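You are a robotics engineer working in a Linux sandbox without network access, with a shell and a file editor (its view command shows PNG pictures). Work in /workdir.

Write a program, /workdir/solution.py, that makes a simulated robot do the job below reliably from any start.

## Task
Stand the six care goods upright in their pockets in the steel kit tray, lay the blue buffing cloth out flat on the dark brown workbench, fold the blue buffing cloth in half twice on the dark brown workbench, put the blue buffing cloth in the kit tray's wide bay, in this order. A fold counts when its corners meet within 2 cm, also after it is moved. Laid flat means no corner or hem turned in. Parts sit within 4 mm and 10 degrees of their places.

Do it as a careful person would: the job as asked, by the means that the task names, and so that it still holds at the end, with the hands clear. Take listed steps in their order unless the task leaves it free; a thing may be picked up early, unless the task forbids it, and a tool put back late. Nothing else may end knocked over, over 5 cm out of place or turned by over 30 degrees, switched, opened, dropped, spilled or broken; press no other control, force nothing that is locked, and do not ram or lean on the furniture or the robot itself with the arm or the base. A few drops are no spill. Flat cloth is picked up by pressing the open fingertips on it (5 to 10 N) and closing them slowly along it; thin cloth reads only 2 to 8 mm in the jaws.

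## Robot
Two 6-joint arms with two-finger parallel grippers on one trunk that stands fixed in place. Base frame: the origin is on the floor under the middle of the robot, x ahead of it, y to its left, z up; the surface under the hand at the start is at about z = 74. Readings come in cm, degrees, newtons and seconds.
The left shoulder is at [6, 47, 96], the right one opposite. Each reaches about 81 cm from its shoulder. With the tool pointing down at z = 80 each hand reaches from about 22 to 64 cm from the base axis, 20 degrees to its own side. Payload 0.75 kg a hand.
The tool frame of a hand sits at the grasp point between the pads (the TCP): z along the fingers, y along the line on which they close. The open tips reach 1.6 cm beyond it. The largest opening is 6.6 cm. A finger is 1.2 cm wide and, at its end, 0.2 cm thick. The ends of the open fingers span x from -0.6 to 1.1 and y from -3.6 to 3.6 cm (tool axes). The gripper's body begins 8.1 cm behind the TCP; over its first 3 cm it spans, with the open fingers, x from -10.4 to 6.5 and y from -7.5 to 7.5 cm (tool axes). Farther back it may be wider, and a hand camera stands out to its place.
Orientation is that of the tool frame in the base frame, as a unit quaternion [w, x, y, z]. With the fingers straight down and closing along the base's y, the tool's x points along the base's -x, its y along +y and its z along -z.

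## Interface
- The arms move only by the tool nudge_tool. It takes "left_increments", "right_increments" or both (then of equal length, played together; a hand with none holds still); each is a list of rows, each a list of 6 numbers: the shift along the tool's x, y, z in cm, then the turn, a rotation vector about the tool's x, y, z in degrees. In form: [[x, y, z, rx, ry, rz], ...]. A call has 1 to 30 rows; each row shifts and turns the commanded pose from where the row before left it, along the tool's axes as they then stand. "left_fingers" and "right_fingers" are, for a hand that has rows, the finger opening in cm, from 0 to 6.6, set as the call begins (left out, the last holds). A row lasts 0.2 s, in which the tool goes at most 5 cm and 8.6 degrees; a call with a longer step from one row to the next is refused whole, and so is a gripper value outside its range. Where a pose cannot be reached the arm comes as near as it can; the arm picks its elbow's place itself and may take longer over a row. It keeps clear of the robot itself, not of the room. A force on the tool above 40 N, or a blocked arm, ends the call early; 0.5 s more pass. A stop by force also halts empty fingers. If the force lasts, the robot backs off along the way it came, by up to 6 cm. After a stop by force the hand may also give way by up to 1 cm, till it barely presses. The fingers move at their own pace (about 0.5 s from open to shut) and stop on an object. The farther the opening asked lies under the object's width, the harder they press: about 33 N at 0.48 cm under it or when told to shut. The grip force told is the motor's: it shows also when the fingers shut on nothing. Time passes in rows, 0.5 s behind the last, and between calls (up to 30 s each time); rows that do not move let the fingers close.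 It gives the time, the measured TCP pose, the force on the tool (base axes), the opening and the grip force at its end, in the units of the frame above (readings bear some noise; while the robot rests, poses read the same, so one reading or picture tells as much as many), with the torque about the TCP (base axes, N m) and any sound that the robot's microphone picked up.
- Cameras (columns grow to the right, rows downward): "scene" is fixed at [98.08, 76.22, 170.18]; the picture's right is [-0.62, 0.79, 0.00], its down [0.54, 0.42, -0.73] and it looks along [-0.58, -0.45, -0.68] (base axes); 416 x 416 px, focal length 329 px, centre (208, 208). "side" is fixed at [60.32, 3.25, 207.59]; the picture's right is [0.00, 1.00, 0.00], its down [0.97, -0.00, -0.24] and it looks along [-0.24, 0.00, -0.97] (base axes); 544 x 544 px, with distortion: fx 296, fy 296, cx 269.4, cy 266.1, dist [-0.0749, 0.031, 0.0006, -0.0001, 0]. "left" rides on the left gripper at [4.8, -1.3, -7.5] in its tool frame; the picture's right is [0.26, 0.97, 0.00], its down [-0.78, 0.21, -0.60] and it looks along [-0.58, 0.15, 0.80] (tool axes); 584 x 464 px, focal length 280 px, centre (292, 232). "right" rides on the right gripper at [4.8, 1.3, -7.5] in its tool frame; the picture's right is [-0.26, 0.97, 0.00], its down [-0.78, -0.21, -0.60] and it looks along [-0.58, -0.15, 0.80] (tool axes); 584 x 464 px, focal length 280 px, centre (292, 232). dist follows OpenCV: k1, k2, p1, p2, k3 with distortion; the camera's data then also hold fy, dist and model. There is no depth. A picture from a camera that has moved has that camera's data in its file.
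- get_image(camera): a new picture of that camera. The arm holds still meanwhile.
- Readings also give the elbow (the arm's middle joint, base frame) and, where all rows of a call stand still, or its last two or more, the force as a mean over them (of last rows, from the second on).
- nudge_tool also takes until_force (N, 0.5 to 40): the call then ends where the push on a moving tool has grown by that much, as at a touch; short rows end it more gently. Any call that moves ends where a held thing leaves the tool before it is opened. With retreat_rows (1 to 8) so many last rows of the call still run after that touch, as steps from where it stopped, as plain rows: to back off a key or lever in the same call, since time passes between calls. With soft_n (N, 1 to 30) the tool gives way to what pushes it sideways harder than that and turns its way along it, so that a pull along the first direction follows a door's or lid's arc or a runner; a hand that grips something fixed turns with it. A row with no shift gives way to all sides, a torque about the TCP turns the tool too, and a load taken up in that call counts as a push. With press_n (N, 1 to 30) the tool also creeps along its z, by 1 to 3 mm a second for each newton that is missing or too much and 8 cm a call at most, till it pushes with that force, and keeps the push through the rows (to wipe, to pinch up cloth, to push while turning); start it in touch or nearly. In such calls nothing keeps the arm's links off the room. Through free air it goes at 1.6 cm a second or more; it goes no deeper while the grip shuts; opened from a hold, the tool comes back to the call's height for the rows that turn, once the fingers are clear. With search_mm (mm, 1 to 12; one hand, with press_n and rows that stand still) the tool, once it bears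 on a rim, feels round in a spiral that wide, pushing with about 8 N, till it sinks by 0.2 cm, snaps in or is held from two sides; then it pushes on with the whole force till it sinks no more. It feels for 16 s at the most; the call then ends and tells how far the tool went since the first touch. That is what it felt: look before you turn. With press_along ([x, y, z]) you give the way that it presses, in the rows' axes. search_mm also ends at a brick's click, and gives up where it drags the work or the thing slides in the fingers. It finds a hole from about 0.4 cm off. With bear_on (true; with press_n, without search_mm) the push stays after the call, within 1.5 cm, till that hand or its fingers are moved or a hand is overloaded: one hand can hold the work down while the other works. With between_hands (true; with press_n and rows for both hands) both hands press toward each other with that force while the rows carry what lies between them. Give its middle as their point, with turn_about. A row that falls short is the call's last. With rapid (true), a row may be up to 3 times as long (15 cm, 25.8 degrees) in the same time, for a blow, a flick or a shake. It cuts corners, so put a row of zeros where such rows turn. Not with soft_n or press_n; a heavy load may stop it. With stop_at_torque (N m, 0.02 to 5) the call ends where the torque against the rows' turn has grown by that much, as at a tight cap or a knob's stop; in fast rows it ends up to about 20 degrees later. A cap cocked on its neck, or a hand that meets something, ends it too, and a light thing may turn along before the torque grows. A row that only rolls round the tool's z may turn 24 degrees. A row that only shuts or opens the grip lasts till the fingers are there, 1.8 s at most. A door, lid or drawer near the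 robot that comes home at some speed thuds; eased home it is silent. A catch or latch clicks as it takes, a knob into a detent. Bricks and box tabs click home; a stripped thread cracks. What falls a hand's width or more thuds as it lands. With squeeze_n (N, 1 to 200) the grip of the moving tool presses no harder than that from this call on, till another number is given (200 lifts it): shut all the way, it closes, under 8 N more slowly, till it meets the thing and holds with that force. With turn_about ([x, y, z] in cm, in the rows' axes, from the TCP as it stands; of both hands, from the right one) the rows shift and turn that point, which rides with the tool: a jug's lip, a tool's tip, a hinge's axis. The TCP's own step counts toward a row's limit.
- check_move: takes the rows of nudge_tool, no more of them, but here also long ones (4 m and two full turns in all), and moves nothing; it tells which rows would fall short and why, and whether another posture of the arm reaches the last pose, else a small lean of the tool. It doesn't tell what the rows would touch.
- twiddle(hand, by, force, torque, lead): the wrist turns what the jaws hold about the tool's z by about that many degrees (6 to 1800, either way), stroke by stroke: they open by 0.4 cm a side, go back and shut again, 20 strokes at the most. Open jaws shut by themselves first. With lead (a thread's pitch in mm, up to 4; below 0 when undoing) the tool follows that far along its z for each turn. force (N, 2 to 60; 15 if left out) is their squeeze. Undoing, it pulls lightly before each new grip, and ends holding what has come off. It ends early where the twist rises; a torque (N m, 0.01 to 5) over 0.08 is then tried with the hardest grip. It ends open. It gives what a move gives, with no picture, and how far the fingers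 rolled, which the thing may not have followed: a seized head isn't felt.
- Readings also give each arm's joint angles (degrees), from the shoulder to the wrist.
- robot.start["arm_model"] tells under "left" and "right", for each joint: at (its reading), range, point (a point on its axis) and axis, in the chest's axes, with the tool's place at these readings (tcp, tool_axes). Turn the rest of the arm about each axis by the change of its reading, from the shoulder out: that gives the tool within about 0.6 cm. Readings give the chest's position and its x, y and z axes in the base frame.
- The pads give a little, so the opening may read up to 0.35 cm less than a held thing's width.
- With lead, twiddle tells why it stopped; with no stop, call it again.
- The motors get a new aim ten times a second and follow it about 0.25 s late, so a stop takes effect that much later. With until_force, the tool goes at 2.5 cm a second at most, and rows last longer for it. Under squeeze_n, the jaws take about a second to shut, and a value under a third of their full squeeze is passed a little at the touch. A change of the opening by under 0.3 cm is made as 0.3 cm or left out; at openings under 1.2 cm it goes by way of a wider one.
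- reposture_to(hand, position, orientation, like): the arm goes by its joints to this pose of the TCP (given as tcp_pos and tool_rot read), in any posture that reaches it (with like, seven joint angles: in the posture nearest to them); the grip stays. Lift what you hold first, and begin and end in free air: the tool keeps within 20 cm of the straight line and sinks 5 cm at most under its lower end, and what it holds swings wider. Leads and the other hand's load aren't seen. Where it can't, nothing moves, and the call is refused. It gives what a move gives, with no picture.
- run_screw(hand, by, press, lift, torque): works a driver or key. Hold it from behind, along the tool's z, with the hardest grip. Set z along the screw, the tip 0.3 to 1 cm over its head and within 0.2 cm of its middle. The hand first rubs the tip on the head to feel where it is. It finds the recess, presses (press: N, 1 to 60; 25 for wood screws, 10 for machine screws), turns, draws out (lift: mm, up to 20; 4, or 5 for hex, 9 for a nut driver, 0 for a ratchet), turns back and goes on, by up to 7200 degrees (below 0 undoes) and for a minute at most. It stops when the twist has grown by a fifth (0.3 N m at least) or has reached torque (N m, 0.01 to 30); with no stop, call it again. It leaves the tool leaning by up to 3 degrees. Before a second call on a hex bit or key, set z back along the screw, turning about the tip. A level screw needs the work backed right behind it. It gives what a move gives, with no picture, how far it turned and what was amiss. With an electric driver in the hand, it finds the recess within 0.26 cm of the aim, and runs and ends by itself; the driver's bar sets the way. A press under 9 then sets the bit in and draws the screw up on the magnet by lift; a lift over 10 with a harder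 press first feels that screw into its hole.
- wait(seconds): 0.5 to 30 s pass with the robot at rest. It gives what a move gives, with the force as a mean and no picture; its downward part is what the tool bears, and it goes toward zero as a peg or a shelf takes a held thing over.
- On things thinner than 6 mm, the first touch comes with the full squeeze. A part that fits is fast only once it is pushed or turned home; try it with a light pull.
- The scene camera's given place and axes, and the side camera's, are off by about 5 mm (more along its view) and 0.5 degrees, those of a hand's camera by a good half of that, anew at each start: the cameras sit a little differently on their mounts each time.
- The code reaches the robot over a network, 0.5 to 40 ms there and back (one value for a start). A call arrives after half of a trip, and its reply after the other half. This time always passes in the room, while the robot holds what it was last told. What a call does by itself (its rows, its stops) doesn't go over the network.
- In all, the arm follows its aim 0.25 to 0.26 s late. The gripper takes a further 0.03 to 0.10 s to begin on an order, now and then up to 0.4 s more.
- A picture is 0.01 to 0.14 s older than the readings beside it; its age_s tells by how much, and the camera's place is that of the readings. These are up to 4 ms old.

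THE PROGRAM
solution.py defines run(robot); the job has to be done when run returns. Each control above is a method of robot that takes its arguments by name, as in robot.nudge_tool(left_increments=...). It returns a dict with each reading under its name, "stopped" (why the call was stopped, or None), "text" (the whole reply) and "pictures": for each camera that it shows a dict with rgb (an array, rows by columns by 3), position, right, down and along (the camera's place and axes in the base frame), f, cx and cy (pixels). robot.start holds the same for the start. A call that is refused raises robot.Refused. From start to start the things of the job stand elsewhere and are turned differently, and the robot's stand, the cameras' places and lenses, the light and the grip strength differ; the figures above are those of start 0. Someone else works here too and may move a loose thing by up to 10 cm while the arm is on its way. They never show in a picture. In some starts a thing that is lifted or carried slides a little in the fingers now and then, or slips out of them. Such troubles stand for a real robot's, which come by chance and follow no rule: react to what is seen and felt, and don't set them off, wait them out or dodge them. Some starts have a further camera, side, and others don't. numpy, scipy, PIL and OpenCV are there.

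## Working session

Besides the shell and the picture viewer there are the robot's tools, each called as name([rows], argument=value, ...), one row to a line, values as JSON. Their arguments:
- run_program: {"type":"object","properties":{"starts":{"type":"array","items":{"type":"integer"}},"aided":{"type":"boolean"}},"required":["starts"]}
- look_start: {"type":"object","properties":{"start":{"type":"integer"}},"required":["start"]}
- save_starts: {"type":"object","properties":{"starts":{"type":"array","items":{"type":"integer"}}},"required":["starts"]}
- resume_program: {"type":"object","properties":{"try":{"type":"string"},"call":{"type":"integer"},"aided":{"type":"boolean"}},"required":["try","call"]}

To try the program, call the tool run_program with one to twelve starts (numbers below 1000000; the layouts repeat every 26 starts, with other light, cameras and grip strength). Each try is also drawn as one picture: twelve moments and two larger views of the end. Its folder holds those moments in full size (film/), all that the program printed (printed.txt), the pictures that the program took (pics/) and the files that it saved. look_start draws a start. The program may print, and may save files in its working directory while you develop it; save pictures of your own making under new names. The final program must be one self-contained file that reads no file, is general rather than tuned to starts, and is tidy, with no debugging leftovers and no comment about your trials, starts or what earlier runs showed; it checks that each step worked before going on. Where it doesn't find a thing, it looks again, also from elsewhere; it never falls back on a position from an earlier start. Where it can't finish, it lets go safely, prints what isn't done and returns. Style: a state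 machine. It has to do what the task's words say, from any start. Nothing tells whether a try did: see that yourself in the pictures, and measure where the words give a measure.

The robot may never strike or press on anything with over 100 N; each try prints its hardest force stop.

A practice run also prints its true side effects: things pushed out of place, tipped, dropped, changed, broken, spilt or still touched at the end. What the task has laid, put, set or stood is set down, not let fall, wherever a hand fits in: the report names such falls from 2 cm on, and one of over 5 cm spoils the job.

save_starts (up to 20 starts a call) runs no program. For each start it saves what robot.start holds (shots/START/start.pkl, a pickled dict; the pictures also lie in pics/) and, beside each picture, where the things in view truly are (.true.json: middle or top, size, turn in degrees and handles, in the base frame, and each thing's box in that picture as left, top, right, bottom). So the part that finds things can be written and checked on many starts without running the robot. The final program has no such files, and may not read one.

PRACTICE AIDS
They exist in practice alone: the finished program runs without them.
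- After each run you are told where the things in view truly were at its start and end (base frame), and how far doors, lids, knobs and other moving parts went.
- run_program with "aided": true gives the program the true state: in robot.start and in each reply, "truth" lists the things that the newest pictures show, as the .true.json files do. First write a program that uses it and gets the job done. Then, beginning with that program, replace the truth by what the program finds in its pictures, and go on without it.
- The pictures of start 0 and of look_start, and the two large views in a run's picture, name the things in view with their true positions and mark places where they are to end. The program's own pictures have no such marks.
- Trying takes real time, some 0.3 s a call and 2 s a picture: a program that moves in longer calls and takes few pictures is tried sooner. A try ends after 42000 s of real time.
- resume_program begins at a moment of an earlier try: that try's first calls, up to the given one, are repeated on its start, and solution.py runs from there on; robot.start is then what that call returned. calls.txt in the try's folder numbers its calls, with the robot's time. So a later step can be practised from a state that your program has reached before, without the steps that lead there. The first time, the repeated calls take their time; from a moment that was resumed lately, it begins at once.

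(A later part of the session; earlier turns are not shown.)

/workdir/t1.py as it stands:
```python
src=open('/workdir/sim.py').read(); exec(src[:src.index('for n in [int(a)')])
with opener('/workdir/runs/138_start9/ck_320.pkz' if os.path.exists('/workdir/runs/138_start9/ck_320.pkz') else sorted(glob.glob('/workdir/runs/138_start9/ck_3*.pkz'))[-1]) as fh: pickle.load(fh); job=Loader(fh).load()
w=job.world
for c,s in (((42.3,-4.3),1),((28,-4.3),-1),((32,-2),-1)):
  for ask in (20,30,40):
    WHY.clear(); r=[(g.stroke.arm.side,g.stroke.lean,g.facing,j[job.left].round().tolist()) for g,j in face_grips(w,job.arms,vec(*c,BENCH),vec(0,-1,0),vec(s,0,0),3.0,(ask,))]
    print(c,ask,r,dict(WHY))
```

```bash
cd /workdir && cat src/i_lay.py && cat src/k_cloth.py
```

```text
# ---------------------------------------------------------------- where and how to lay the cloth

def slant(arm, points, ahead=None):
    """Roughly the sine of the lean with which a hand reaches points on the bench, leaning outward or along `ahead`."""
    reach = points[..., :2] - arm.shoulder[:2]
    distance = np.linalg.norm(reach, axis=-1)
    along = distance if ahead is None else np.abs((reach * ahead[..., :2]).sum(-1))
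    spare = 55.0 ** 2 - distance ** 2 + along ** 2
    return np.maximum(along - np.sqrt(np.abs(spare)) * np.sign(spare), 0) / 21.6


class Berths:
    """The places and headings at which a shape might be laid on the bench, each with its cost.

    In a berth's frame y runs along the shape, to the left, and the hands lay it along x, moving the `way` given by a sign."""

    def __init__(self, world, depth, length, hang, yaw=0.0):
        grid = np.meshgrid(np.arange(28, 62, 1.5), np.arange(-40, 36, 1.5), yaw + np.arange(-36, 37, 6.0), (1, -1), (7.5, 4.0))
        self.x, self.y, self.yaw, self.way, self.drag = (values.ravel() for values in grid)
        self.world, self.depth, self.hang = world, depth, hang
        self.ahead = np.column_stack([np.cos(np.radians(self.yaw)), np.sin(np.radians(self.yaw))])
        self.left = self.ahead[:, ::-1] * (-1, 1)
        self.end = self.way * (depth / 2 - 1.6)
        self.start = self.end - self.way * (hang + self.drag)
        self.cost = ((self.yaw - yaw) / 40) ** 2 + (7.5 - self.drag) / 3
        across = np.linspace(-length / 2, length / 2, 9)
        room = np.min([on_chart(world.room, self.at(x, y)) for x in np.linspace(-depth / 2, depth / 2, 5) for y in across], 0)
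        self.cost += 0.4 * over(3.5, room) ** 2 + 1e3 * (room < 0.8)
        self.keep_clear([self.start - 2 * self.way], across, 2.0)
        for place in world.cramped:
            self.cost += 2 * np.exp(-(np.hypot(self.x - place[0], self.y - place[1]) / 4) ** 2)

    def at(self, x, y):
        return np.column_stack([self.x, self.y]) + self.ahead * np.reshape(x, (-1, 1)) + self.left * np.reshape(y, (-1, 1))

    def keep_clear(self, xs, ys, margin):
        """Charge for points that come near to what stands on the bench."""
        gap = np.min([on_chart(self.world.to_any, self.at(x, y)) for x in xs for y in ys], 0)
        self.cost += 0.5 * over(margin + 1.5, gap) ** 2 + 1e3 * (gap < margin - 1.5)

    def mind_bin(self, x, y):
        """Charge for a hand at a point whose body may come near to the bin."""
        self.cost += 0.25 * over(12.5, on_chart(self.world.to_bin, self.at(x, y))) ** 2

    def reach(self, arm, x, y, weight, ahead=None):
        """The cost of a hand's coming to a point."""
        points = self.at(x, y)
        sine = slant(arm, points, ahead)
        near = over(25.5, points[:, 0]) + over(26, np.linalg.norm(points - arm.shoulder[:2], axis=1))
        return weight * sine ** 2 + 100 * over(sine, 0.72) + near * min(weight, 4) / 4

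    def carried_by(self, arms, span, weight):
        for arm in arms:
            y = arm.sign * span / 2
            self.cost += self.reach(arm, self.start, y, 1.0) + self.reach(arm, self.end, y, weight)
            self.mind_bin(self.end, y)

    def best(self, cost=0.0, count=14):
        """The cheapest berths that differ from each other."""
        cost = self.cost + cost
        for _ in range(count):
            i = cost.argmin()
            if cost[i] > 200:
                return
            frame = Pose(vec(self.x[i], self.y[i], BENCH), about_z(self.yaw[i]))
            yield Lay(frame, self.way[i], self.start[i], self.end[i], self.hang, cost[i])
            near = np.hypot(self.x - self.x[i], self.y - self.y[i]) + np.abs(self.yaw - self.yaw[i]) / 4 < 2.9
            cost = np.where(near & (self.way == self.way[i]), np.inf, cost)


class Lay(collections.namedtuple("Lay", "frame way start end hang cost")):
    """The hanging cloth is lowered along a slope, so that its lower edge lands first and trails."""

    SHARES = (0.1, 0.25, 0.5, 0.75, 0.9, 1.0)

    def station(self, carry, x, height, span):
        spin = wrap(heading(self.frame.R[:, 1] if len(carry.arms) > 1 else self.way * self.frame.R[:, 0]) - heading(carry.line))
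        return vec(*self.frame.apply((x, 0, height)), spin, span)

    def lifting(self, carry, span):
        start = self.station(carry, self.start, self.hang + 3.5, span)
        between = carry.station + (start - carry.station) * vec(0.25, 0.25, 0.7, 0.25, 0.0)
        return [carry.station + vec(0, 0, 4, 0, 0), between, start]

    def lowering(self, carry, span):
        return [self.station(carry, self.start + share * (self.end - self.start), 1.2 + (self.hang - 1.2) * (1 - share ** 1.3), span)
                for share in self.SHARES]

    def ironing(self, carry, span):
        """For each hand, the pinch with which it lands, sweeping its corner out, and the one at which its parted fingers end."""
        strokes, ahead = [], self.way * self.frame.R[:, 0]
        station = self.lowering(carry, span)[-2]
        for held, tip in zip(carry.pinches, carry.tips(station)):
            outward, onward = (unit(tip - station[:3]), 2.3 * ahead) if len(carry.arms) > 1 else (ahead, 0)
            landed = Pinch(held.world, held.arm, tip - SWEEP * outward + onward, held.yaw + station[3])
            strokes.append((landed, landed.shifted(SWEEP * outward + landed.sideways(outward) * SPREAD / 2 + 2.2 * ahead)))
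        return strokes


def pinches_near(world, sheet, arm, place, hem):
    """The best few pinches near a place on the outline that have both fingertips on the cloth, with their costs.

    Fingers that close along the `hem` leave the least of it to turn over."""
    centres = place + box_points(*[np.arange(-8, 8, 0.25)] * 2, (0,))
    distances, found = np.linalg.norm(centres - place, axis=1), {90: [], -90: []}
    for askew in np.arange(-90, 90, 22.5):
        closing = about_z(askew) @ hem
        inside = np.min([on_chart(sheet.depth, centres + side * closing) for side in (-SPREAD / 2 - 0.7, 0, SPREAD / 2 + 0.7)], 0)
        far = distances + 100 * (inside < 1.1)
        for facing in found:
            pinch = Pinch(world, arm, centres[far.argmin()], heading(closing) + facing)
            found[facing].append((pinch.cost + far.min() / 2 + abs(askew) / 60, pinch))
    cost = lambda entry: entry[0]
    return sorted([entry for own in found.values() for entry in sorted(own, key=cost)[:2] if cost(entry) < 50], key=cost)


def pinch_pairs(options, count=8):
    """The best pairs of pinches, from two lists with costs, at which the arms keep clear of each other."""
    pairs = sorted(itertools.product(*options), key=lambda pair: pair[0][0] + pair[1][0])
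    apart = lambda a, b: min(arms_apart({a.arm: first, b.arm: second}) for first, second in
                             ((a.joints, b.joints), (a.lookout_joints, b.joints), (a.joints, b.lookout_joints)))
    return itertools.islice(((a, b) for (_, a), (_, b) in pairs if apart(a, b) > 2.5), count)


def folding_pinches(world, arm, middle, frame):
    """The pinches, with their costs, that a hand can make at the middle of the flat cloth's short hem."""
    pinches = [Pinch(world, arm, middle - 2 * arm.sign * frame.R[:, 1], heading(frame.R[:, 0]) + facing, 25.0) for facing in (-90, 90)]
    return [(pinch.cost, pinch) for pinch in pinches if np.isfinite(pinch.cost)]


def long_hems(sheet):
    """Pairs of the outline's tips that may end a long hem that lies on top, with how doubtful each is, the likeliest first."""
    found = []
    for a, b in itertools.combinations(sheet.tips(), 2):
        flaws = [tip.flaw + min(min(angle_between(leg, unit(other.place - tip.place)) for leg in tip.legs) / 30, 1)
                 for tip, other in ((a, b), (b, a))]
        shortfall = LENGTH - norm(a.place - b.place)
        doubt = 0.6 * sum(flaws) + min(flaws) + max((shortfall / 4.5) ** 2, -shortfall) + 6 * (1 - sheet.alignment(a.place, b.place))
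        found.append((doubt, a.place, b.place))
    return sorted(found, key=lambda entry: entry[0])


def far_ends(sheet):
    """The two points of the outline that are the farthest apart."""
    distances = spatial.distance.cdist(sheet.outline, sheet.outline)
    return [sheet.outline[i] for i in np.unravel_index(distances.argmax(), distances.shape)]


Spreading = collections.namedtuple("Spreading", "ends carry lay least most")


def plan_spreading(world, arms, sheet, ends, is_hem):
    """How to take the cloth at two ends, stretch it and lay it down again, or None.

    Held by a diagonal, its other two corners then show. Held by a long hem it lies flat, if it keeps the same face up."""
    left, right = arms
    berths = Berths(world, WIDTH, LENGTH, 26.0) if is_hem else Berths(world, 23.5, 47.0, 22.0)
    berths.carried_by(arms, 31.5 if is_hem else 39.0, 3.0)
    if is_hem:
        berths.cost += sum(berths.reach(arm, 0, arm.sign * 17.4, 6.0, berths.left) for arm in arms)
        berths.mind_bin(0, -17.4)
    else:
        berths.cost += np.min([berths.reach(arm, -berths.way * 9.5, arm.sign * 5, 4.0) for arm in arms], 0)
    foldable = lambda lay: not is_hem or all(folding_pinches(world, arm, lay.frame.apply((0, arm.sign * y, 0)), lay.frame)
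                                             for arm in arms for y in (LENGTH / 2 - 1, LENGTH / 2 + 1))
    for ends in sorted((ends, ends[::-1]), key=lambda pair: sum(norm(end - arm.shoulder) ** 2 for end, arm in zip(pair, arms))):
        hem = unit(ends[0] - ends[1])
        leading = np.sign((ends[0] - sheet.outline.mean(0)) @ np.cross(hem, UP))
        for pinches in pinch_pairs([pinches_near(world, sheet, arm, end, hem) for arm, end in zip(arms, ends)]):
            carry = Carry(pinches)
            least, most = (carry.station[4] - 5.0, LENGTH - 5.5) if is_hem else (max(carry.station[4] - 5.0, 24.0), 43.0)
            lays = berths.best(1e3 * (berths.way != leading), 40) if is_hem else berths.best(7.0 * (berths.way < 0), 16)
            for lay in itertools.islice(filter(foldable, lays), 12):
                if all(pinch.joints is not None for stroke in lay.ironing(carry, most - 3) for pinch in stroke if is_hem) \
                        and all(carry.passable(world, lay.lifting(carry, least) + lay.lowering(carry, span)) for span in (least, most)):
                    return Spreading(ends, carry, lay, least, most)
    return None


def plan_pulling(world, arms, sheet, places):
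    """How one hand can take the cloth near one of the places and draw it out long across the bench, or None."""
    berths = Berths(world, 40.0, 22.0, 35.0, 90.0)
    berths.cost += sum(berths.reach(arm, 19 * arm.sign, 0, 4.0) for arm in arms)
    berths.mind_bin(-19, 0)
    for place in places:
        near = sheet.outline[np.linalg.norm(sheet.outline - place, axis=1) < 10]
        inward = unit(near.mean(0) - place + 0.02 * (sheet.outline.mean(0) - place))
        spin = wrap(berths.yaw + 90 * (1 + berths.way) - heading(inward))
        for arm in sorted(arms, key=lambda arm: norm(place - arm.shoulder)):
            cost = berths.reach(arm, berths.start, 0, 1.0) + berths.reach(arm, berths.end, 0, 6.0, berths.left)
            for _, pinch in pinches_near(world, sheet, arm, place, inward)[:3]:
                carry = Carry([pinch], pinch.point + 20 * inward)
                for lay in berths.best(cost + np.abs(spin) / 120, 8):
                    if carry.passable(world, high_lifting(carry, lay) + lay.lowering(carry, 0)):
                        return Spreading([place], carry, lay, 0, 0)
    return None


def high_lifting(carry, lay):
    """Stations that lift the cloth straight up before they take it anywhere."""
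    start = lay.station(carry, lay.start, lay.hang + 3, 0)
    return [carry.station + vec(0, 0, lay.hang + 6, 0, 0), start + vec(0, 0, 5, 0, 0), start]


def face_grips(world, arms, corner, inward, side, inset, askews=(0, 10, -10)):
    """The face grips at a corner that the first of the arms has reach and room for, each with its joints when it has shut."""
    arm, toward_middle = arms[0], np.sign(np.cross(side, inward)[2])
    for askew, stroker, facing in itertools.product(askews, arms, (90 * arm.sign, -90 * arm.sign)):
        grip = FaceGrip(world, arm, stroker, corner, inward, side, inset, facing, askew * toward_middle)
        joints = grip.joints_when_shut()
        if joints is not None:
            yield grip, joints


def folding_over(grip, corner):
    """The poses that roll a strip's gripped end over and draw it, low enough for its wings to stand, onto the corner at the other end."""
    along = unit(corner - grip.corner)
    side = unit(grip.side - along * (grip.side @ along))
    half = norm(corner - grip.corner) / 2
    crease, run = corner - grip.inset * side - half * along, half - grip.DEPTH + V.get("over", 0.4)
    stations = ((-0.9, 3.6, 38), (-0.76, 5.2, 5), (-0.46, 5.5, -25), (0, 5.0, -22), (0.44, 4.7, -22), (0.82, 3.7, -22), (0.97, 2.6, -27), (1, 1.2, -40))
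    return [grip.pose(crease + share * run * along + height * UP + V.get("across", 0.2) * min(share + 1, 1) * side, roll) for share, height, roll in stations]


def leaving(grip, tool, outward, roll=-40.0, spin=0.0):
    """The poses in which the opened fingers leave a hem that they have laid down."""
    tip = tool.apply(FINGERTIP) + 3.3 * outward
    return [grip.pose(tip + 1.6 * UP, 0.7 * roll, spin), grip.pose(tip + 9 * UP, 0.25 * roll, spin)]


def plan_second_fold(world, arm, corners, side, inset=7.6):
    """The grip and the poses with which the right hand folds a strip from one open corner onto the other, or None."""
    for grip, joints in face_grips(world, [arm], corners[0], unit(corners[1] - corners[0]), side, inset):
        poses = folding_over(grip, corners[1])
        if abs(grip.askew) <= 10 and passage(world, joints, [[pose] for pose in poses + leaving(grip, poses[-1], grip.inward)]):
            return grip
    return None


def plan_first_fold(world, arms, sheet):
    """How to take the flat cloth by the middles of its short hems and lay it down as a strip, or None."""
    left, right = arms
    frame = sheet.rectangle()[0]
    middles = [(sheet.corner(1, arm.sign)[0] + sheet.corner(-1, arm.sign)[0]) / 2 for arm in arms]
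    options = [folding_pinches(world, arm, middle, frame) for arm, middle in zip(arms, middles)]
    berths = Berths(world, WIDTH / 2, LENGTH, 14.5)
    berths.carried_by(arms, LENGTH - 4, 6.0)
    end, hem = LENGTH / 2, -berths.way * WIDTH / 4
    wrist = lambda arm, x, y: np.linalg.norm(berths.at(x, y) - arm.shoulder[:2], axis=1)
    berths.cost += 0.15 * over(wrist(right, 0, end + 8.5), 55.5) ** 2 + 0.15 * over(wrist(right, 0, -end - 17), 53) ** 2
    berths.cost += 0.05 * over(wrist(left, hem * 0.3, end + 13), 52) ** 2 + berths.reach(left, hem * 0.3, end - 1.4, 3.0, berths.left)
    berths.cost += 1.5 * (berths.way < 0) + 3 * (berths.drag < 7)
    for sign, offset in ((1, 0.3 * hem), (-1, 0 * hem)):
        berths.keep_clear([offset + x for x in (-6.5, 2, 10.4)], (sign * (end + 10), sign * (end + 15.5)), 1.5)
< truncated lines 257-277 >
...) * side)
    hang, high, low = norm(size) - 3.5, grip.hem + 29 * UP, end + drag * unit(run)
    carrying = [grip.pose(high - 23 * UP + 2 * grip.way, 45), grip.pose(high - 15 * UP, 30), grip.pose(high, least)]
    carrying += [grip.pose(high + share * flat(low + run - high), least, share * spin) for share in np.linspace(0, 1, 7)[1:]]
    laying = [grip.pose(low + run + (hang + 3) * UP, least, spin)]
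    laying += [grip.pose(low + (1 - share) * run + (2.0 + hang * (1 - share ** 1.2)) * UP, least + (roll - least) * share, spin) for share in Lay.SHARES]
    laying += [grip.pose(end + 1.3 * UP, roll, spin)]
    return carrying, laying, leaving(grip, laying[-1], -back, roll, spin)


def plan_stowing_cloth(world, arms, corner, inward, side, size, inset):
    """The grip with which the left hand takes the folded cloth, the way that it lies in the bay and the hand's roll there, or None."""
    for grip, joints in face_grips(world, arms, corner, inward, side, inset, (V.get("askew", 30),)):
        for roll, way in itertools.product((38, 31, 24, 16), (1, -1)):
            carrying, laying, withdrawing = stowing(world, grip, size, way, roll)
            if -laying[-1].R[2, 2] < np.cos(np.radians(roll - 6)) and way * laying[-1].R[:, 2] @ world.tray.R[:, 1] > 0 \
                    and passage(world, joints, [[pose] for pose in carrying + laying + withdrawing], 0.15, 1.4):
                return grip, way, roll
    return None


class ClothJob(Machine):
    """Lays the cloth out flat, folds it twice and puts it in the tray's bay, looking at it after each step."""

    def __init__(self, job):
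        super().__init__()
        self.job, self.body, self.world = job, job.body, job.world
        self.left, self.right = self.arms = job.body.arms
        self.hands = Hands(job.body)
        self.lookouts, self.sheet, self.done, self.holds = [], None, [], []
        self.expected = CLOTH_POINTS[::8, ::8][self.world.to_cloth[::8, ::8] < 2]
        self.open_side = self.open_end = np.zeros(3)

    # looking

    def find_lookouts(self):
        """Joints at which either hand looks down on the bench from high above, each with the view that it would have."""
        self.body.set_fingers(self.arms, OPEN, squeeze_n=200)
        for arm in self.arms:
            blank = self.body.look(arm)
            for x, y, yaw, lean in itertools.product(range(26, 60, 8), range(-25, 66, 10), (0, -90), (0, 18)):
                q = arm.joints_for(Pose((x, y * arm.sign, 106), pointing_down(yaw * arm.sign, lean)), np.zeros(6))
                if q is not None:
                    view = copy.copy(blank)
                    view.pose = arm.camera_at(q)[0]
                    self.lookouts.append((arm, q, view))

    def survey(self, wanted):
        """Look from above until the wanted points and the cloth's whole outline are charted. Returns the views."""
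        sheet, views = Sheet(self.world), []
        for _ in range(12):
            groups = [wanted] if sheet.outline is None else [wanted, sheet.outline[::8], sheet.unseen()[::4]]
            points = np.vstack(groups)
            lacking = lambda shown: over(1, shown / 0.013)
            before = lacking(on_chart(sheet.sharpness, points))
            gains = [over(before, lacking(sharpness(view, points))).sum() * (1 - norm(arm.tool.p - view.pose.p) / 200)
                     for arm, _, view in self.lookouts]
            if max(gains) < (0.5 if len(sheet.unseen()) else 2 + 0.02 * len(wanted)):
                break
            arm, q, _ = self.lookouts[int(np.argmax(gains))]
            self.body.park(self.body.other(arm))
            self.body.rise(arm)
            self.body.travel(arm, q, fingers=OPEN)
            views.append(self.body.look(arm))
            sheet.add(views[-1])
        self.sheet = sheet
        return views

    def chart_bench(self):
        """Find the cloth, and where the bench has room for it."""
        if not self.lookouts:
            self.find_lookouts()
        self.job.locate_tray()
        wanted = box_points(np.arange(20, 74, 2.5), np.arange(-58, max(self.world.tray.p[1], 20) + 15 * self.attempts["search"], 2.5), (BENCH,))
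        views = self.survey(wanted)
        if self.sheet.outline is None:
            if not self.attempt("search", 3):
                return None
            return self.chart_bench
        self.world.chart_rim(views)
        self.world.chart_room(views, self.sheet.mask > 0)
        return self.decide

    def inspect(self):
        self.survey(self.expected)
        return self.chart_bench if self.sheet.outline is None else self.decide

    def lies_as(self, size, off, dent):
        """Whether the cloth fills a rectangle of about that size."""
        strays = self.sheet.strays(size)
        P('  shape', self.sheet.rectangle()[1], np.round(strays, 2))
        return strays[0] < off and strays[1] < dent

    def decide(self):
        """Go on from the last step whose result the bench shows."""
        self.expected = CLOTH_POINTS[::8, ::8][self.sheet.depth[::8, ::8] > -1]
        CLOTH('decide')
        SHOW(self)
        if self.lies_as(vec(WIDTH, LENGTH), 1.25, 1.2):
            self.done = ["flat"]
            return self.fold_once
        if self.done[-1:] == ["first fold"] and self.lies_as(vec(WIDTH / 2, LENGTH), 1.5, 1.5):
            return self.fold_again
        if self.done[-1:] == ["second fold"] and self.lies_as(vec(WIDTH / 2, LENGTH / 2), 1.8, 2.0):
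            return self.stow
        folded_twice, self.done = len(self.done) > 2, []
        return self.pull if folded_twice else self.spread

    def expect(self, lay, depth, length):
        self.expected = lay.frame.apply(box_points(*[np.arange(-size / 2, size / 2, 2.0) for size in (depth, length)], (0,)))

    def make_room(self, state):
        """The hands cannot go on where the cloth lies: begin again with `state`, and shun that place."""
        P('TROUBLE cramped', self.sheet.rectangle()[0].p)
        self.world.cramped.append(self.sheet.rectangle()[0].p)
        self.done = []
        return state

    # laying it flat

    def take(self, carry, marks, radius, on_line=False):
        """Pinch the cloth with each hand in turn, after a close look at it round a mark. Returns the carry as it is held."""
        pinches = {}
        order = sorted(zip(carry.pinches, marks), key=lambda pair: norm(pair[0].arm.tool.p - pair[0].point))
        self.body.park(self.body.other(order[0][0].arm))
        for pinch, mark in order:
            shift = self.hands.sight(self.sheet, pinch, mark, radius, on_line)
            pinches[pinch.arm] = self.hands.pinch(pinch.shifted(shift), (carry.middle if carry.behind is None else carry.behind) - pinch.point)
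        return Carry([pinches[arm] for arm in carry.arms], carry.behind)

    def spread(self):
        """Take the cloth by a long hem if one shows, else by its far ends; stretch it and lay it down trailing."""
        if not self.attempt("spread", 24):
            return None
        world, sheet, hands = self.world, self.sheet, self.hands
        hems = long_hems(sheet) if sheet.area > 0.36 * LENGTH * WIDTH else []
        P('SPREAD area %.0f' % sheet.area, [(round(d, 1), a[:2].round(), b[:2].round()) for d, a, b in hems[:3]])
        misled = self.holds[-1:] == ["hem"] and sheet.area < 0.75 * LENGTH * WIDTH
        hems = [entry for entry in hems[:3] if entry[0] < (3 if misled else 5)]
        heaped = self.holds[-1:] != ["corner"] and sheet.area < 0.3 * LENGTH * WIDTH
        if not hems and (misled or heaped or self.holds[-2:] == ["ends", "ends"]):
            return self.pull
        self.open_side = np.zeros(3)
        plan = next(filter(None, (plan_spreading(world, self.arms, sheet, ends, True) for _, *ends in hems)), None)
        hold = "hem" if plan else "ends"
        if hems and plan is None:
            self.make_room(None)
        plan = plan or plan_spreading(world, self.arms, sheet, far_ends(sheet), False)
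        if plan is None:
            return self.make_room(self.pull)
        P(' plan', plan.ends[0][:2], plan.ends[1][:2], [(p.point[:2], round(p.yaw), p.lean) for p in plan.carry.pinches], 'lay', plan.lay.frame.p[:2], round(heading(plan.lay.frame.R[:, 0])), plan.lay.way, 'hang', plan.lay.hang, 'cost %.1f' % plan.lay.cost)
        carry = self.take(plan.carry, plan.ends, 6.0)
        self.expect(plan.lay, plan.lay.hang + 2, plan.most + 3)
        hands.carry(carry, plan.lay.lifting(carry, plan.least))
        span = hands.stretch(carry, 1.2 if plan.most - plan.least < 10 else 2.2, plan.most)
        hands.carry(carry, [carry.station + vec(0, 0, 0, 0, span - carry.station[4])])
        self.body.wait(1.0)
        self.holds.append(hold)
        hands.carry(carry, plan.lay.lowering(carry, span)[:-1], 2.0)
        hands.iron(plan.lay.ironing(carry, span))
        hands.let_go(carry, 4.5)
        return self.inspect

    def pull(self):
        """Take the cloth by a corner and draw it out long on the open bench."""
        if not self.attempt("pull", 10):
            return None
        sheet, hands = self.sheet, self.hands
        middle = sheet.outline.mean(0)
        places = sorted(sheet.true_corners(), key=lambda place: (middle - place) @ (self.open_side + self.open_end))
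        self.open_side = self.open_end = np.zeros(3)
        plan = plan_pulling(self.world, self.arms, sheet, places + far_ends(sheet) + [middle])
        if plan is None:
            raise Trouble("neither hand reaches the cloth")
        P('PULL', plan.ends, plan.carry.arms[0].side, plan.lay.frame.p[:2], round(heading(plan.lay.frame.R[:, 0])), plan.lay.way, 'spin %.0f cost %.1f' % (plan.lay.station(plan.carry, 0, 0, 0)[3], plan.lay.cost))
        carry = self.take(plan.carry, plan.ends, 6.0)
        self.expect(plan.lay, 48, 24)
        hands.carry(carry, high_lifting(carry, plan.lay))
        self.holds.append("corner")
        hands.carry(carry, plan.lay.lowering(carry, 0)[:-1], 2.0)
        hands.iron(plan.lay.ironing(carry, 0))
        hands.let_go(carry, 4.5)
        return self.inspect

    # folding it and putting it away

    def fold_once(self):
        """Lift the cloth by the middles of its short hems, so that its halves hang together, and lay it down as a strip."""
        if not self.attempt("first fold", 8):
            return None
        plan = plan_first_fold(self.world, self.arms, self.sheet)
        if plan is None:
            return self.make_room(self.spread)
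        middles, carry, lay = plan
        P('FOLD1', [(p.point[:2], round(p.yaw), p.lean) for p in carry.pinches], 'lay', lay.frame.p[:2], round(heading(lay.frame.R[:, 0])), lay.way, 'cost %.1f' % lay.cost)
        carry = self.take(carry, middles, 17.0, True)
        span = carry.station[4]
        self.expect(lay, WIDTH / 2 + 3, LENGTH + 3)
        self.hands.carry(carry, lay.lifting(carry, span))
        self.body.wait(1.0)
        self.hands.carry(carry, lay.lowering(carry, span), 2.0)
        self.hands.let_go(carry, 3.0)
        self.done.append("first fold")
        self.open_side = -lay.way * lay.frame.R[:, 0]
        return self.inspect

    def grip_faces(self, grip, thickness):
        """Take a folded cloth by its faces, and check by the fingers' opening that no layer is left out."""
        grip = self.hands.take_by_faces(self.sheet, grip)
        if not self.hands.holding(grip.arm, thickness):
            self.body.follow({grip.arm: grip.arm.line([grip.sliding_in()[-1]], 1.0, 3)}, grip.GAPE, free=False)
            self.body.move(grip.arm, [grip.lower_tip(-2.2, 1.2), grip.lying_over()[0]], 1.0, free=False)
            raise Trouble("the fingers do not hold all the layers")
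        return grip

    def fold_again(self):
        """Take the strip's right end by its faces and turn it over onto the left end."""
        if not self.attempt("second fold", 12):
            return None
        body, sheet, arm = self.body, self.sheet, self.right
        frame = sheet.rectangle()[0]
        far = np.sign(frame.R[:, 0] @ self.open_side)
        side, corners = far * frame.R[:, 0], [sheet.corner(far, left)[0] for left in (-1, 1)]
        grip = plan_second_fold(self.world, arm, corners, side)
        if grip is None:
            return self.make_room(self.spread)
        P('FOLD2', corners[0][:2], corners[1][:2], grip.facing, grip.askew, grip.stroke.lean)
        corners[1] = corners[1] + self.hands.glance(sheet, arm, corners[1])
        grip = self.grip_faces(grip, 0.195)
        poses = folding_over(grip, corners[1])
        body.move(arm, poses, 2.0, free=False)
        body.follow({arm: arm.line([poses[-1].shifted(0.5 * UP)], 1.0, 2)}, 2.0, free=False)
        self.hands.taken_at.clear()
        body.move(arm, leaving(grip, poses[-1], grip.inward), 1.5, free=False)
        CLOTH('free', grip)
        self.done.append("second fold")
        self.open_end = grip.inward
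        self.expected = self.expected[(self.expected - frame.p) @ grip.inward > -2]
        return self.inspect

    def stow(self):
        """Take the folded cloth by its faces near its open corner and lay it in the bay."""
        if not self.attempt("stow", 10):
            return None
        body, sheet, world, arm = self.body, self.sheet, self.world, self.left
        self.job.locate_tray()
        frame, size = sheet.rectangle()
        far, left = np.sign(frame.R[:, 0] @ self.open_side), np.sign(frame.R[:, 1] @ self.open_end)
        plan = plan_stowing_cloth(world, self.arms, sheet.corner(far, left)[0], -left * frame.R[:, 1], far * frame.R[:, 0], size, V.get("inset", 3.0))
        if plan is None:
            return self.make_room(self.pull)
        P('STOW', plan[0].corner[:2], plan[0].facing, plan[0].askew, plan[0].stroke.arm.side, plan[0].stroke.lean, 'way', plan[1:], size)
        FaceGrip.ON, FaceGrip.LIFT, FaceGrip.DEPTH = V.get("on", 0.3), V.get("lift", 1.2), V.get("depth", 2.7)
        grip = self.grip_faces(plan[0], 0.335)
        carrying, laying, withdrawing = stowing(world, grip, size, *plan[1:])
        body.move(arm, carrying, 2.5, free=False)
        body.wait(1.0)
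        CLOTH('hang')
        body.move(arm, laying, 2.0, free=False)
        CLOTH('down')
        body.follow({arm: arm.line([laying[-1].shifted(0.3 * UP)], 1.0, 2)}, 1.5, free=False)
        self.hands.taken_at.clear()
        body.move(arm, withdrawing, 1.5, free=False)
        self.done.append("bay")
        return self.check_bay

    def check_bay(self):
        self.job.locate_tray()
        CLOTH('FINAL')
        EXTRA(self, self.world.tray.apply((BAY, 0, FLOOR)))
        return None

    def recover(self, state, trouble):
        P('TROUBLE', state.__name__, trouble)
        return self.back_off if self.attempt("trouble", 20) else None

    def back_off(self):
        self.hands.put_back()
        return self.inspect


def run(robot):
    job = Job(robot)
    job.run(job.wake)
    cloth = ClothJob(job)
    cloth.run(cloth.chart_bench)
    job.finish()
```

resume_program(try="138_start9", call=320, aided=true)

```text
start 9: the program ran to its end; ended at 686 s after 74 calls; force stops 0; side effects: none; picture: runs/141_start9/film.png
truly, at the start (base frame, cm): steel kit tray middle [37.7, 30.6, 75.4], turned -90.0 degrees; polish bottle middle [58.1, 51.8, 78.4], turned -51.0 degrees; wax jar middle [66.2, 19.2, 76.0], turned 170.0 degrees; buffing bar middle [59.6, 37.8, 77.1], turned -96.0 degrees; buffing bar middle [75.8, 47.4, 77.1], turned 123.0 degrees; scouring block middle [58.9, 43.6, 76.3], turned 135.0 degrees; hand brush middle [54.4, 17.9, 76.5], turned -58.0 degrees; blue buffing cloth middle [44.3, -0.5, 76.3], its own corners [[46.8, -5.8, 74.1], [55.5, -4.8, 74.1], [48.4, -5.9, 78.7], [31.8, 4.2, 74.1]], 21% lying open; dark brown workbench top [60.0, -20.5, 74.0], turned -90.0 degrees; kit tray's wide bay top [37.7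, 27.1, 74.4], turned -90.0 degrees; sleeve nut middle [88.9, 34.0, 93.5], turned -90.0 degrees; washer middle [89.9, 34.0, 93.0], turned -90.0 degrees
truly, at the end (base frame, cm): steel kit tray middle [37.7, 30.6, 75.4], turned -90.0 degrees; polish bottle middle [58.1, 51.8, 78.4], turned -51.0 degrees; wax jar middle [66.2, 19.2, 76.0], turned 170.0 degrees; buffing bar middle [59.6, 37.8, 77.1], turned -96.0 degrees; buffing bar middle [75.8, 47.4, 77.1], turned 123.0 degrees; scouring block middle [58.9, 43.6, 76.3], turned 135.0 degrees; hand brush middle [54.4, 17.9, 76.5], turned -58.0 degrees; blue buffing cloth middle [35.3, -12.3, 74.4], its own corners [[39.2, -1.2, 74.1], [39.5, -1.7, 74.2], [40.7, -1.2, 74.5], [40.5, -2.3, 74.7]], 27% lying open; dark brown workbench top [60.0, -20.5, 74.0], turned -90.0 degrees; kit tray's wide bay top [37.7, 27.1, 74.4], turned -90.0 degrees
```

```bash
cd /workdir && ls runs/141_start9 && grep -a "TRUE" runs/141_start9/out.txt | cut -c1-220; cat wv.py; cat zm.py; sed -n 255,278p src/i_lay.py
```

```text
calls.txt
ck_320.pkz
film
film.png
log.pkl
out.txt
pics
printed.txt
solution.py
[325 598s] TRUE in start in [1.1 1.2 0.1 1.8] side [-0.8 -0.2 -0.   0.2] z [0.1 0.2 0.4 0.6] top 76.0 max 1.7
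[334 606s] TRUE in held (4.6, 6.6, 3.3) in [0.6 1.1 0.4 2.8] side [-0.7 -0.5  0.4  0. ] z [0.1 0.8 2.2 2.6] top 76.8 max 3.4
[338 611s] TRUE in free in [ 0.5  0.8 -0.3  1.3] side [-0.9 -0.3  0.2 -0.2] z [0.1 0.2 0.5 1. ] top 76.1 max 1.7
[348 623s] TRUE in held (3.6, 5.0, 2.4) in [ 0.5  0.8 -0.1  1.7] side [-1.2 -0.9 -0.5 -0.3] z [0.1 0.2 1.5 1.6] top 76.2 max 2.1
[352 627s] TRUE in free in [ 0.4  0.7 -0.5  1. ] side [-1.7 -1.1 -0.5 -0.1] z [0.1 0.2 0.6 1. ] top 75.9 max 1.9
[363 640s] TRUE in held (5.6, 6.6, 2.8) in [ 0.6  0.8 -0.1  1.5] side [-3.3 -3.  -1.  -0.2] z [0.1 0.6 2.1 1.7] top 76.9 max 3.6
[367 645s] TRUE in free in [ 0.3  0.5 -0.7  0.6] side [-3.7 -3.4 -2.  -0.8] z [0.1 0.3 0.5 0.8] top 76.3 max 3.1
[379 660s] TRUE in held (2.6, 6.6, 2.2) in [ 0.4  0.5 -0.3  0.8] side [-1.5 -1.1 -0.4 -0.1] z [0.1 0.2 1.1 1.2] top 76.4 max 1.8
[383 664s] TRUE in free in [ 0.   0.3 -0.8  0.1] side [-2.1 -1.6 -0.9 -0.3] z [0.1 0.2 0.5 0.7] top 75.9 max 1.9
[390 672s] TRUE in undone in [-0.2  0.  -1.1 -0.2] side [-4.  -3.4 -2.8 -2.3] z [0.1 0.2 0.5 0.7] top 75.5 max 1.8
exec(open('an.py').read())
import re
ims=[]; runs=sys.argv[1:]; N=8
for r in runs:
    d=os.path.basename(glob.glob('runs/%s_start*'%r)[0]); L,vs=hand_views(d,lambda e:'tag' in e and not e['tag'].startswith('free')); row=[]
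    for v in vs[:N]:
        im=(255*(v.rgb/255.)**0.75).astype(np.uint8); im=im[0:330,130:470] if v.e['tag']!='bay' else im[0:388,92:492]; im=cv2.resize(im,(238,231),interpolation=cv2.INTER_AREA)
        cv2.putText(im,'%s %s'%(r,v.e.get('tag','')),(3,14),0,0.5,(255,255,0),1); row.append(im)
    row=row[:N-1]+[cv2.resize(cv2.imread(f)[60:200,78:222,::-1],(238,231)) for f in sorted(glob.glob('runs/%s/sheet*'%d))[:1]]
    ims+=row+[np.zeros((231,238,3),np.uint8)]*(N-len(row))
    print(r,*[re.sub(r' +',' ',re.sub(r'\[\[.*\]\]','',l.split('] ',1)[-1])).replace('TRUE ','')[:150] for l in open('runs/%s/out.txt'%d) if any(k in l for k in('VARIANT','TRUE sh','TRUE in','apart','TRUE fr','TRUE ha','TRUE do','FINAL','TROUBLE','STOPPED','Error','line ','shape'))],end='')
save('a.jpg',grid(ims,N))
exec(open('an.py').read())
ims=[]
for r in sys.argv[1:]:
    d=os.path.basename(glob.glob('runs/%s_start*'%r)[0]); L,vs=hand_views(d,lambda e:e.get('tag','bay')!='bay' and e['side']=='left')
    for v in vs[-3:]:
        im=(255*(v.rgb/255.)**0.6).astype(np.uint8)[60:320,180:440]; im=cv2.resize(im,None,fx=1.8,fy=1.8,interpolation=cv2.INTER_CUBIC); cv2.putText(im,r+' '+v.e['tag'],(3,14),0,0.5,(255,255,0),1); ims.append(im)
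save('a.jpg',grid(ims,3))
    for sign, offset in ((1, 0.3 * hem), (-1, 0 * hem)):
        berths.keep_clear([offset + x for x in (-6.5, 2, 10.4)], (sign * (end + 10), sign * (end + 15.5)), 1.5)
    for pinches in pinch_pairs(options):
        carry = Carry(pinches)
        for lay in berths.best(count=20):
            side = -lay.way * lay.frame.R[:, 0]
            corners = [lay.frame.apply((0, y, 0)) + side * WIDTH / 4 for y in (-end, end)]
            span = carry.station[4]
            if carry.passable(world, lay.lifting(carry, span) + lay.lowering(carry, span)) \
                    and plan_second_fold(world, right, corners, side) \
                    and any(face_grips(world, arms, corners[1], -lay.frame.R[:, 1], side, 3.0, (30,))):
                return middles, carry, lay
    return None


def stowing(world, grip, size, way, roll):
    """The poses that carry the folded cloth from its grip to above the tray's bay, those that lay it in and those that leave it."""
    along = way * world.tray.R[:, 1]
    spin = wrap(heading(along) - heading(grip.inward))
    side, back = about_z(spin) @ grip.side, about_z(spin) @ grip.way
    end = world.tray.apply((BAY, 0, FLOOR)) - (TRAY_HALF[1] - V.get("wall", 3.3)) * along + (size[0] / 2 - grip.inset - 0.8) * side + grip.DEPTH * back
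    drag, least = V.get("drag", 2.5), V.get("least", 12)
    run = V.get("run", 19) * unit(along - V.get("diag", 0.5) * side)
    hang, high, low = norm(size) - 3.5, grip.hem + 29 * UP, end + drag * unit(run)
```

```bash
cd /workdir; cat exp/t1.py | head -70; grep -a "TRUE\|open" runs/109_start1/printed.txt runs/109_start1/out.txt 2>/dev/null | cut -c1-200 | head -20; ls exp; cat src/dev3.py
```

```text
BASE=__import__('glob').glob('/workdir/runs/107_start1/ck_*.pkl')[0]; CALL=379
def experiment(job):
    x=X(job); L,R=x.L,x.R; b=x.b; k=variant(); w=job.world; b.park(R)
    c=x.cloth('quarter')+vec(0,0.3,0); m=x.T.apply(x.t['centre']); C=on_bench(c.mean(0)); d=unit(flat(m-C)); P('diag',heading(d))
    d=direction(-54)
    h=Hold2(L,C+k.get('D',1.8)*d,heading(d),None,0,6.6,5); P('lean',h.lean)
    b.travel(L,L.joints_for(h.tool().shifted(5*UP),h.joints),79,6.6); take2(b,h,(0.0,)); b.look(L); result(x,'gripped')
    T=w.tray; ex,ey=T.R[:,0],T.R[:,1]; bay=T.apply(vec(3.5,0,0)); bay[2]=FLOOR
    d2=unit(19.35*ey-14.65*ex); E=bay-(12.15-k.get('D',1.8))*d2; R2=pointing_down(heading(d2)); P('lay',heading(d2),E)
    H=k.get('H',22.5); run=k.get('run',24); roll=k.get('roll',0)
    pose=lambda p,yaw,lean=0:reaching(L,p,pointing_down(yaw,lean))
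    b.move(L,[pose(C+10*UP-2*d,heading(d)),pose(C+26*UP-3*d,heading(d))],2.5,free=False)
    S=E+run*d2
    b.move(L,[pose(C+(S-C)*f+30*UP,heading(d)+f*wrap(heading(d2)-heading(d))) for f in (0.25,0.5,0.75,1)],2.5,free=False); b.wait(1.0); b.picture('scene'); b.look(L); result(x,'hang')
    way=[pose(S+(H+2)*UP,heading(d2))]+[pose(S-f*run*d2+(1.5+(H-1.5)*(1-f**k.get('p',1.3)))*UP,heading(d2),roll*f) for f in (0.1,0.25,0.5,0.75,0.9,1)]
    b.move(L,way[:4],2.0,free=False); b.picture('scene'); b.look(L); b.move(L,way[4:],2.0,free=False); result(x,'down'); b.look(L)
    b.send({L:[[0.0]*6]},3.0,squeeze_n=200); b.move(L,[way[-1].shifted(3*UP-0.5*d2),way[-1].shifted(12*UP)],1.5,free=False); result(x,'two'); overview(x,L,bay,(26,30,34))
runs/109_start1/out.txt:[382 503s] quarter open 0.26 top 75.9 [[35.7, -15.0, 74.9], [34.7, -14.6, 75.4], [34.3, -15.3, 74.1], [34.9, -15.2, 74.1]] sides [1.2, 1.5, 0.6, 1.1] diag 1.6 1.4
runs/109_start1/out.txt:[392 523s] gripped open 0.23 top 80.1 [[36.2, -15.6, 80.1], [35.2, -14.7, 78.0], [35.4, -14.6, 76.2], [35.9, -15.1, 76.0]] sides [2.5, 1.8, 0.7, 4.1] diag 4.1 2.2
runs/109_start1/out.txt:[398 532s] hang open 0.09 top 107.0 [[50.2, 36.9, 107.0], [47.5, 35.6, 107.0], [46.7, 35.2, 105.7], [46.9, 35.5, 105.2]] sides [3.0, 1.6, 0.6, 4.0] diag 4.1 1.9
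runs/109_start1/out.txt:[403 538s] down open 0.21 top 78.6 [[30.5, 22.5, 78.5], [27.7, 21.5, 78.3], [26.9, 21.2, 77.0], [27.1, 21.6, 76.4]] sides [3.0, 1.6, 0.7, 4.1] diag 4.1 2.0
runs/109_start1/out.txt:[407 542s] two open 0.23 top 78.6 [[27.6, 20.8, 77.3], [25.7, 20.1, 75.7], [25.7, 20.8, 74.5], [25.7, 21.6, 74.6]] sides [2.6, 1.4, 0.8, 3.4] diag 3.4 1.9
c1.py
c2.py
c3.py
c4.py
c5.py
c6.py
c7.py
c8.py
c9.py
cx.py
d1.py
d2.py
d3.py
d4.py
d5.py
d6.py
d7.py
d8.py
d9.py
e2.py
e3.py
e4.py
e5.py
e6.py
e7.py
e8.py
e9.py
f1.py
f2.py
f3.py
f4.py
f5.py
f6.py
f7.py
f8.py
f9.py
g1.py
g_hold_old.py
h1.py
h2.py
h3.py
k1.py
q1.py
t1.py
t2.py
u1.py
w1.py


import pickle, time
LOG=[]; OUT=open('out.txt','w'); T0=time.time(); WHY=collections.Counter()
np.set_printoptions(linewidth=200,suppress=True,precision=2,legacy='1.25')
class Spy:
    def __init__(s,r): s.r=r; s.start=r.start; s.Refused=r.Refused; s.clock=r.start.get('clock',0); s.truth=r.start.get('truth'); s.n=0; s.last=r.start; s.aided='truth' in r.start; SPY.append(s)
    def __getattr__(s,name):
        def call(**k):
            try: r=getattr(s.r,name)(**k)
            except s.Refused as e: P('REFUSED',name,str(e)[:200]); s.n+=1; raise
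            s.n+=1; s.clock=r.get('clock',s.clock); s.truth=r.get('truth',s.truth); s.aided|='truth' in r
            if 'clock' in r: s.last=r
            extra={k:v for k,v in r.items() if k not in ('text','pictures','truth','stopped','clock','chest position','chest axes') and not k.startswith(('left_','right_')) and 'joints allow' not in k and 'stops so far' not in k}
            if extra and name!='get_image': P('EXTRA',name,str(extra)[:400])
            if r.get('stopped'): P('STOPPED',name,r['stopped'])
            return r
        return call
V={}; SPY=[]; JOBS=[]; GAUGE=[np.zeros(3)]
def P(*a): print('[%d %.0fs]'%(SPY[0].n,SPY[0].clock),*a,file=OUT,flush=True)
def true(name): return [t for t in (SPY[0].truth or []) if name in t['name']]
def CLOTH(tag,grip=None):
    if not SPY[0].aided: return
    cams=JOBS[0].body.fixed_cameras
    if grip is not None: JOBS[0].body.look(grip.arm); LOG[-1]['tag']=tag; cams=[None]+cams
    if tag=='decide': cams=[None]+cams
    TRUTH.clear()
    for cam in cams:
        if cam: SPY[0].get_image(camera=cam)
        if true('blue'): break
    else: return P('TRUE',tag,'not seen')
    t=true('blue')[0]; tr=true('steel kit tray')
    if tr: GAUGE[0]=flat(JOBS[0].world.tray.p-tr[0]['centre'])
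    c=np.array(t['own_corners'])+GAUGE[0]; d=np.sort(spatial.distance.pdist(c)); h=np.sort(spatial.distance.pdist(c[:,:2]))
    TRUTH[:]=[d,t]
    if tag in('down','FINAL','hang'):
        l=JOBS[0].world.tray.local(c); P('TRUE',tag,'x',(l[:,0]-BAY).round(1),'y',l[:,1].round(1),'z',(c[:,2]-FLOOR).round(1),'top',t['top_z'],'max %.1f'%d[-1])
    elif grip is None: P('TRUE',tag,'open',t['lies_open'],'top',t['top_z'],(c-BENCH*UP).round(1).tolist(),'gaps',d.round(1),'level %.1f'%h[-1])
    else: P('TRUE',tag,'in',((c-grip.hem)@grip.inward).round(1),'side',((c-grip.hem)@grip.side).round(1),'z',(c[:,2]-BENCH).round(1),'top',t['top_z'],'max %.1f'%d[-1])
VIEWS=[]; TRUTH=[]; OPT=eval('dict(%s)'%open('/workdir/opts.txt').read())
def EXTRA(job,point):
    a=job.left; qs=list(itertools.islice(a.viewpoints(point,(26,30,34),87),30))
    for q in qs[::max(len(qs)//3,1)][:3]: job.body.travel(a,q,fingers=OPEN); job.body.look(a); LOG[-1]['tag']='bay'
_decide=ClothJob.decide
def decide(s):
    r=_decide(s); P('VERDICT',r.__name__)
    if TRUTH and OPT.get('gate'):
        d,t=TRUTH
        if r.__name__=='fold_again' and d[1]>2.3: P('GATE strip'); s.done=[]; r=s.spread
        if r.__name__=='stow' and d[-1]>2.6: P('GATE quarter'); s.done=[]; r=s.pull
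    return None if OPT.get('once') and r.__name__ in('spread','pull') and s.attempts['first fold'] else r
ClothJob.decide=decide
_add=Sheet.add
def add(s,v):
    if not s.sharpness.any(): VIEWS.clear()
    VIEWS.append(v); _add(s,v)
Sheet.add=add
def SHOW(job):
    sheet=job.sheet; im=np.zeros(BENCH_CHART.shape+(3,),np.uint8); best=np.zeros(BENCH_CHART.shape)
    for v in VIEWS:
        s=sharpness(v,CLOTH_POINTS); b=s>best; im[b]=sample(v.rgb,v.project(CLOTH_POINTS))[b]; best[b]=s[b]
    im=(255*(im/255.)**0.7).astype(np.uint8)
    for t in sheet.tips(): cv2.circle(im,tuple(np.round(BENCH_CHART.cells(t.place)).astype(int).tolist()),4,(255,0,0),1)
    im=cv2.getRectSubPix(im,(260,300),tuple(map(float,BENCH_CHART.cells(sheet.outline.mean(0))))).transpose(1,0,2)[::-1,::-1]
    cv2.imwrite('sheet_%04d.jpg'%SPY[0].n,np.ascontiguousarray(im[:,:,::-1])); P('  views',len(VIEWS))
_look=Body.look
def look(self,arm):
    v=_look(self,arm); v.n=SPY[0].n
    LOG.append(dict(n=SPY[0].n,side=arm.side,q=arm.q.copy(),pose=(v.pose.p,v.pose.R),mount=(arm.mount.p,arm.mount.R),opening=arm.opening,truth=SPY[0].truth,errors=arm.errors.copy(),tint=v.bench_tint))
    return v
Body.look=look
def dump(**k): pickle.dump(dict(log=LOG,start={a:b for a,b in SPY[0].start.items() if a!='pictures'},**k),open('log.pkl','wb'))
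def bare_view(v):
    for k in ('smooth','shade','tint','tint_bounds','rgb'): v.__dict__.pop(k,None)
    v.likenesses={}; return v
class Saver(pickle.Pickler):
    def persistent_id(s,o):
        if isinstance(o,type) and globals().get(o.__name__) is o and o.__module__==Pose.__module__: return ('cls',o.__name__)
        if isinstance(o,Spy): return ('robot',)
        if isinstance(o,Kind): return ('kind',o.name)
        if isinstance(o,np.ndarray) and o.shape[:2]==(464,584) and o.dtype==np.float32: return ('none',)
class Loader(pickle.Unpickler):
    def persistent_load(s,p): return None if p[0]=='none' else globals()[p[1]] if p[0]=='cls' else SPY[0] if p[0]=='robot' else KINDS[p[1]]
def mark(r): return [r['clock']]+list(r['left_tcp_pos'])+list(r['right_tcp_pos'])
def keep(job,state):
    import gzip
    with gzip.open('ck_%d.pkz'%SPY[0].n,'wb',1) as f:
        pickle.dump(dict(n=SPY[0].n,mark=mark(SPY[0].last),state=state),f); Saver(f).dump(job)
    P('KEPT',state)
def opener(f):
    import gzip
    return gzip.open(f,'rb') if f.endswith('z') else open(f,'rb')
def revive():
    import glob
    m=np.array(mark(SPY[0].start)); best=[]
    for f in glob.glob('/workdir/runs/*/ck_*.pk?'):
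        h=pickle.load(opener(f)); d=np.abs(np.array(h['mark'])-m); best.append((d[0]*0.05+d[1:].sum(),f))
    d,f=min(best,key=lambda b:(round(b[0],2),[-ord(c) for c in b[1]]))
    with opener(f) as fh: h=pickle.load(fh); job=Loader(fh).load()
    (job.world.__dict__).setdefault('cramped',[]); job.__dict__.setdefault('holds',[]); SPY[0].n=h['n']; P('REVIVED',f,'%.2f'%d,h['state']); job.body.note(SPY[0].start)
    if d>1.0:
        for arm in job.body.arms: job.body.synchronise(arm)
    return job,h['state']
KEEP={'chart_bench','fold_once','fold_again','stow','spread'}
def drive(job,state):
    while state:
        if state.__name__ in KEEP: keep(job,state.__name__)
        if state.__name__ in('spread','pull') and time.time()-T0>OPT.get('real',1e9): return P('TIME')
        if state.__name__=='choose' and not OPT.get('goods',1): return
        if state.__name__ in OPT.get('stop',()): return
        WHY.clear(); t=time.time()
        try: state=state()
        except Trouble as trouble: state=job.recover(state,trouble)
        if WHY: P('  why',dict(WHY))
Machine.run=drive
def variant():
    L=open('/workdir/variants.txt').read().strip().split('\n'); open('/workdir/variants.txt','w').write('\n'.join(L[1:]+L[:1])); P('VARIANT',L[0]); return eval('dict(%s)'%L[0])
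def main(robot):
    if robot.start['clock']<1:
        job=Job(robot); JOBS.append(job); job.run(job.wake); state='finish'
    else:
        job,state=revive(); JOBS.append(job); V.update(variant())
        for k in V:
            if k.isupper(): setattr(FaceGrip,k,V[k])
    if isinstance(job,Job):
        job=ClothJob(job); state='chart_bench'
    job.run(getattr(job,state)); job.job.finish(); P('END',job.done,dict(job.attempts))
def run(robot):
    robot=Spy(robot)
    try: main(robot)
    except Exception:
        import traceback; P(traceback.format_exc()); print('EXC')
    P('real',time.time()-T0)
    dump()
```

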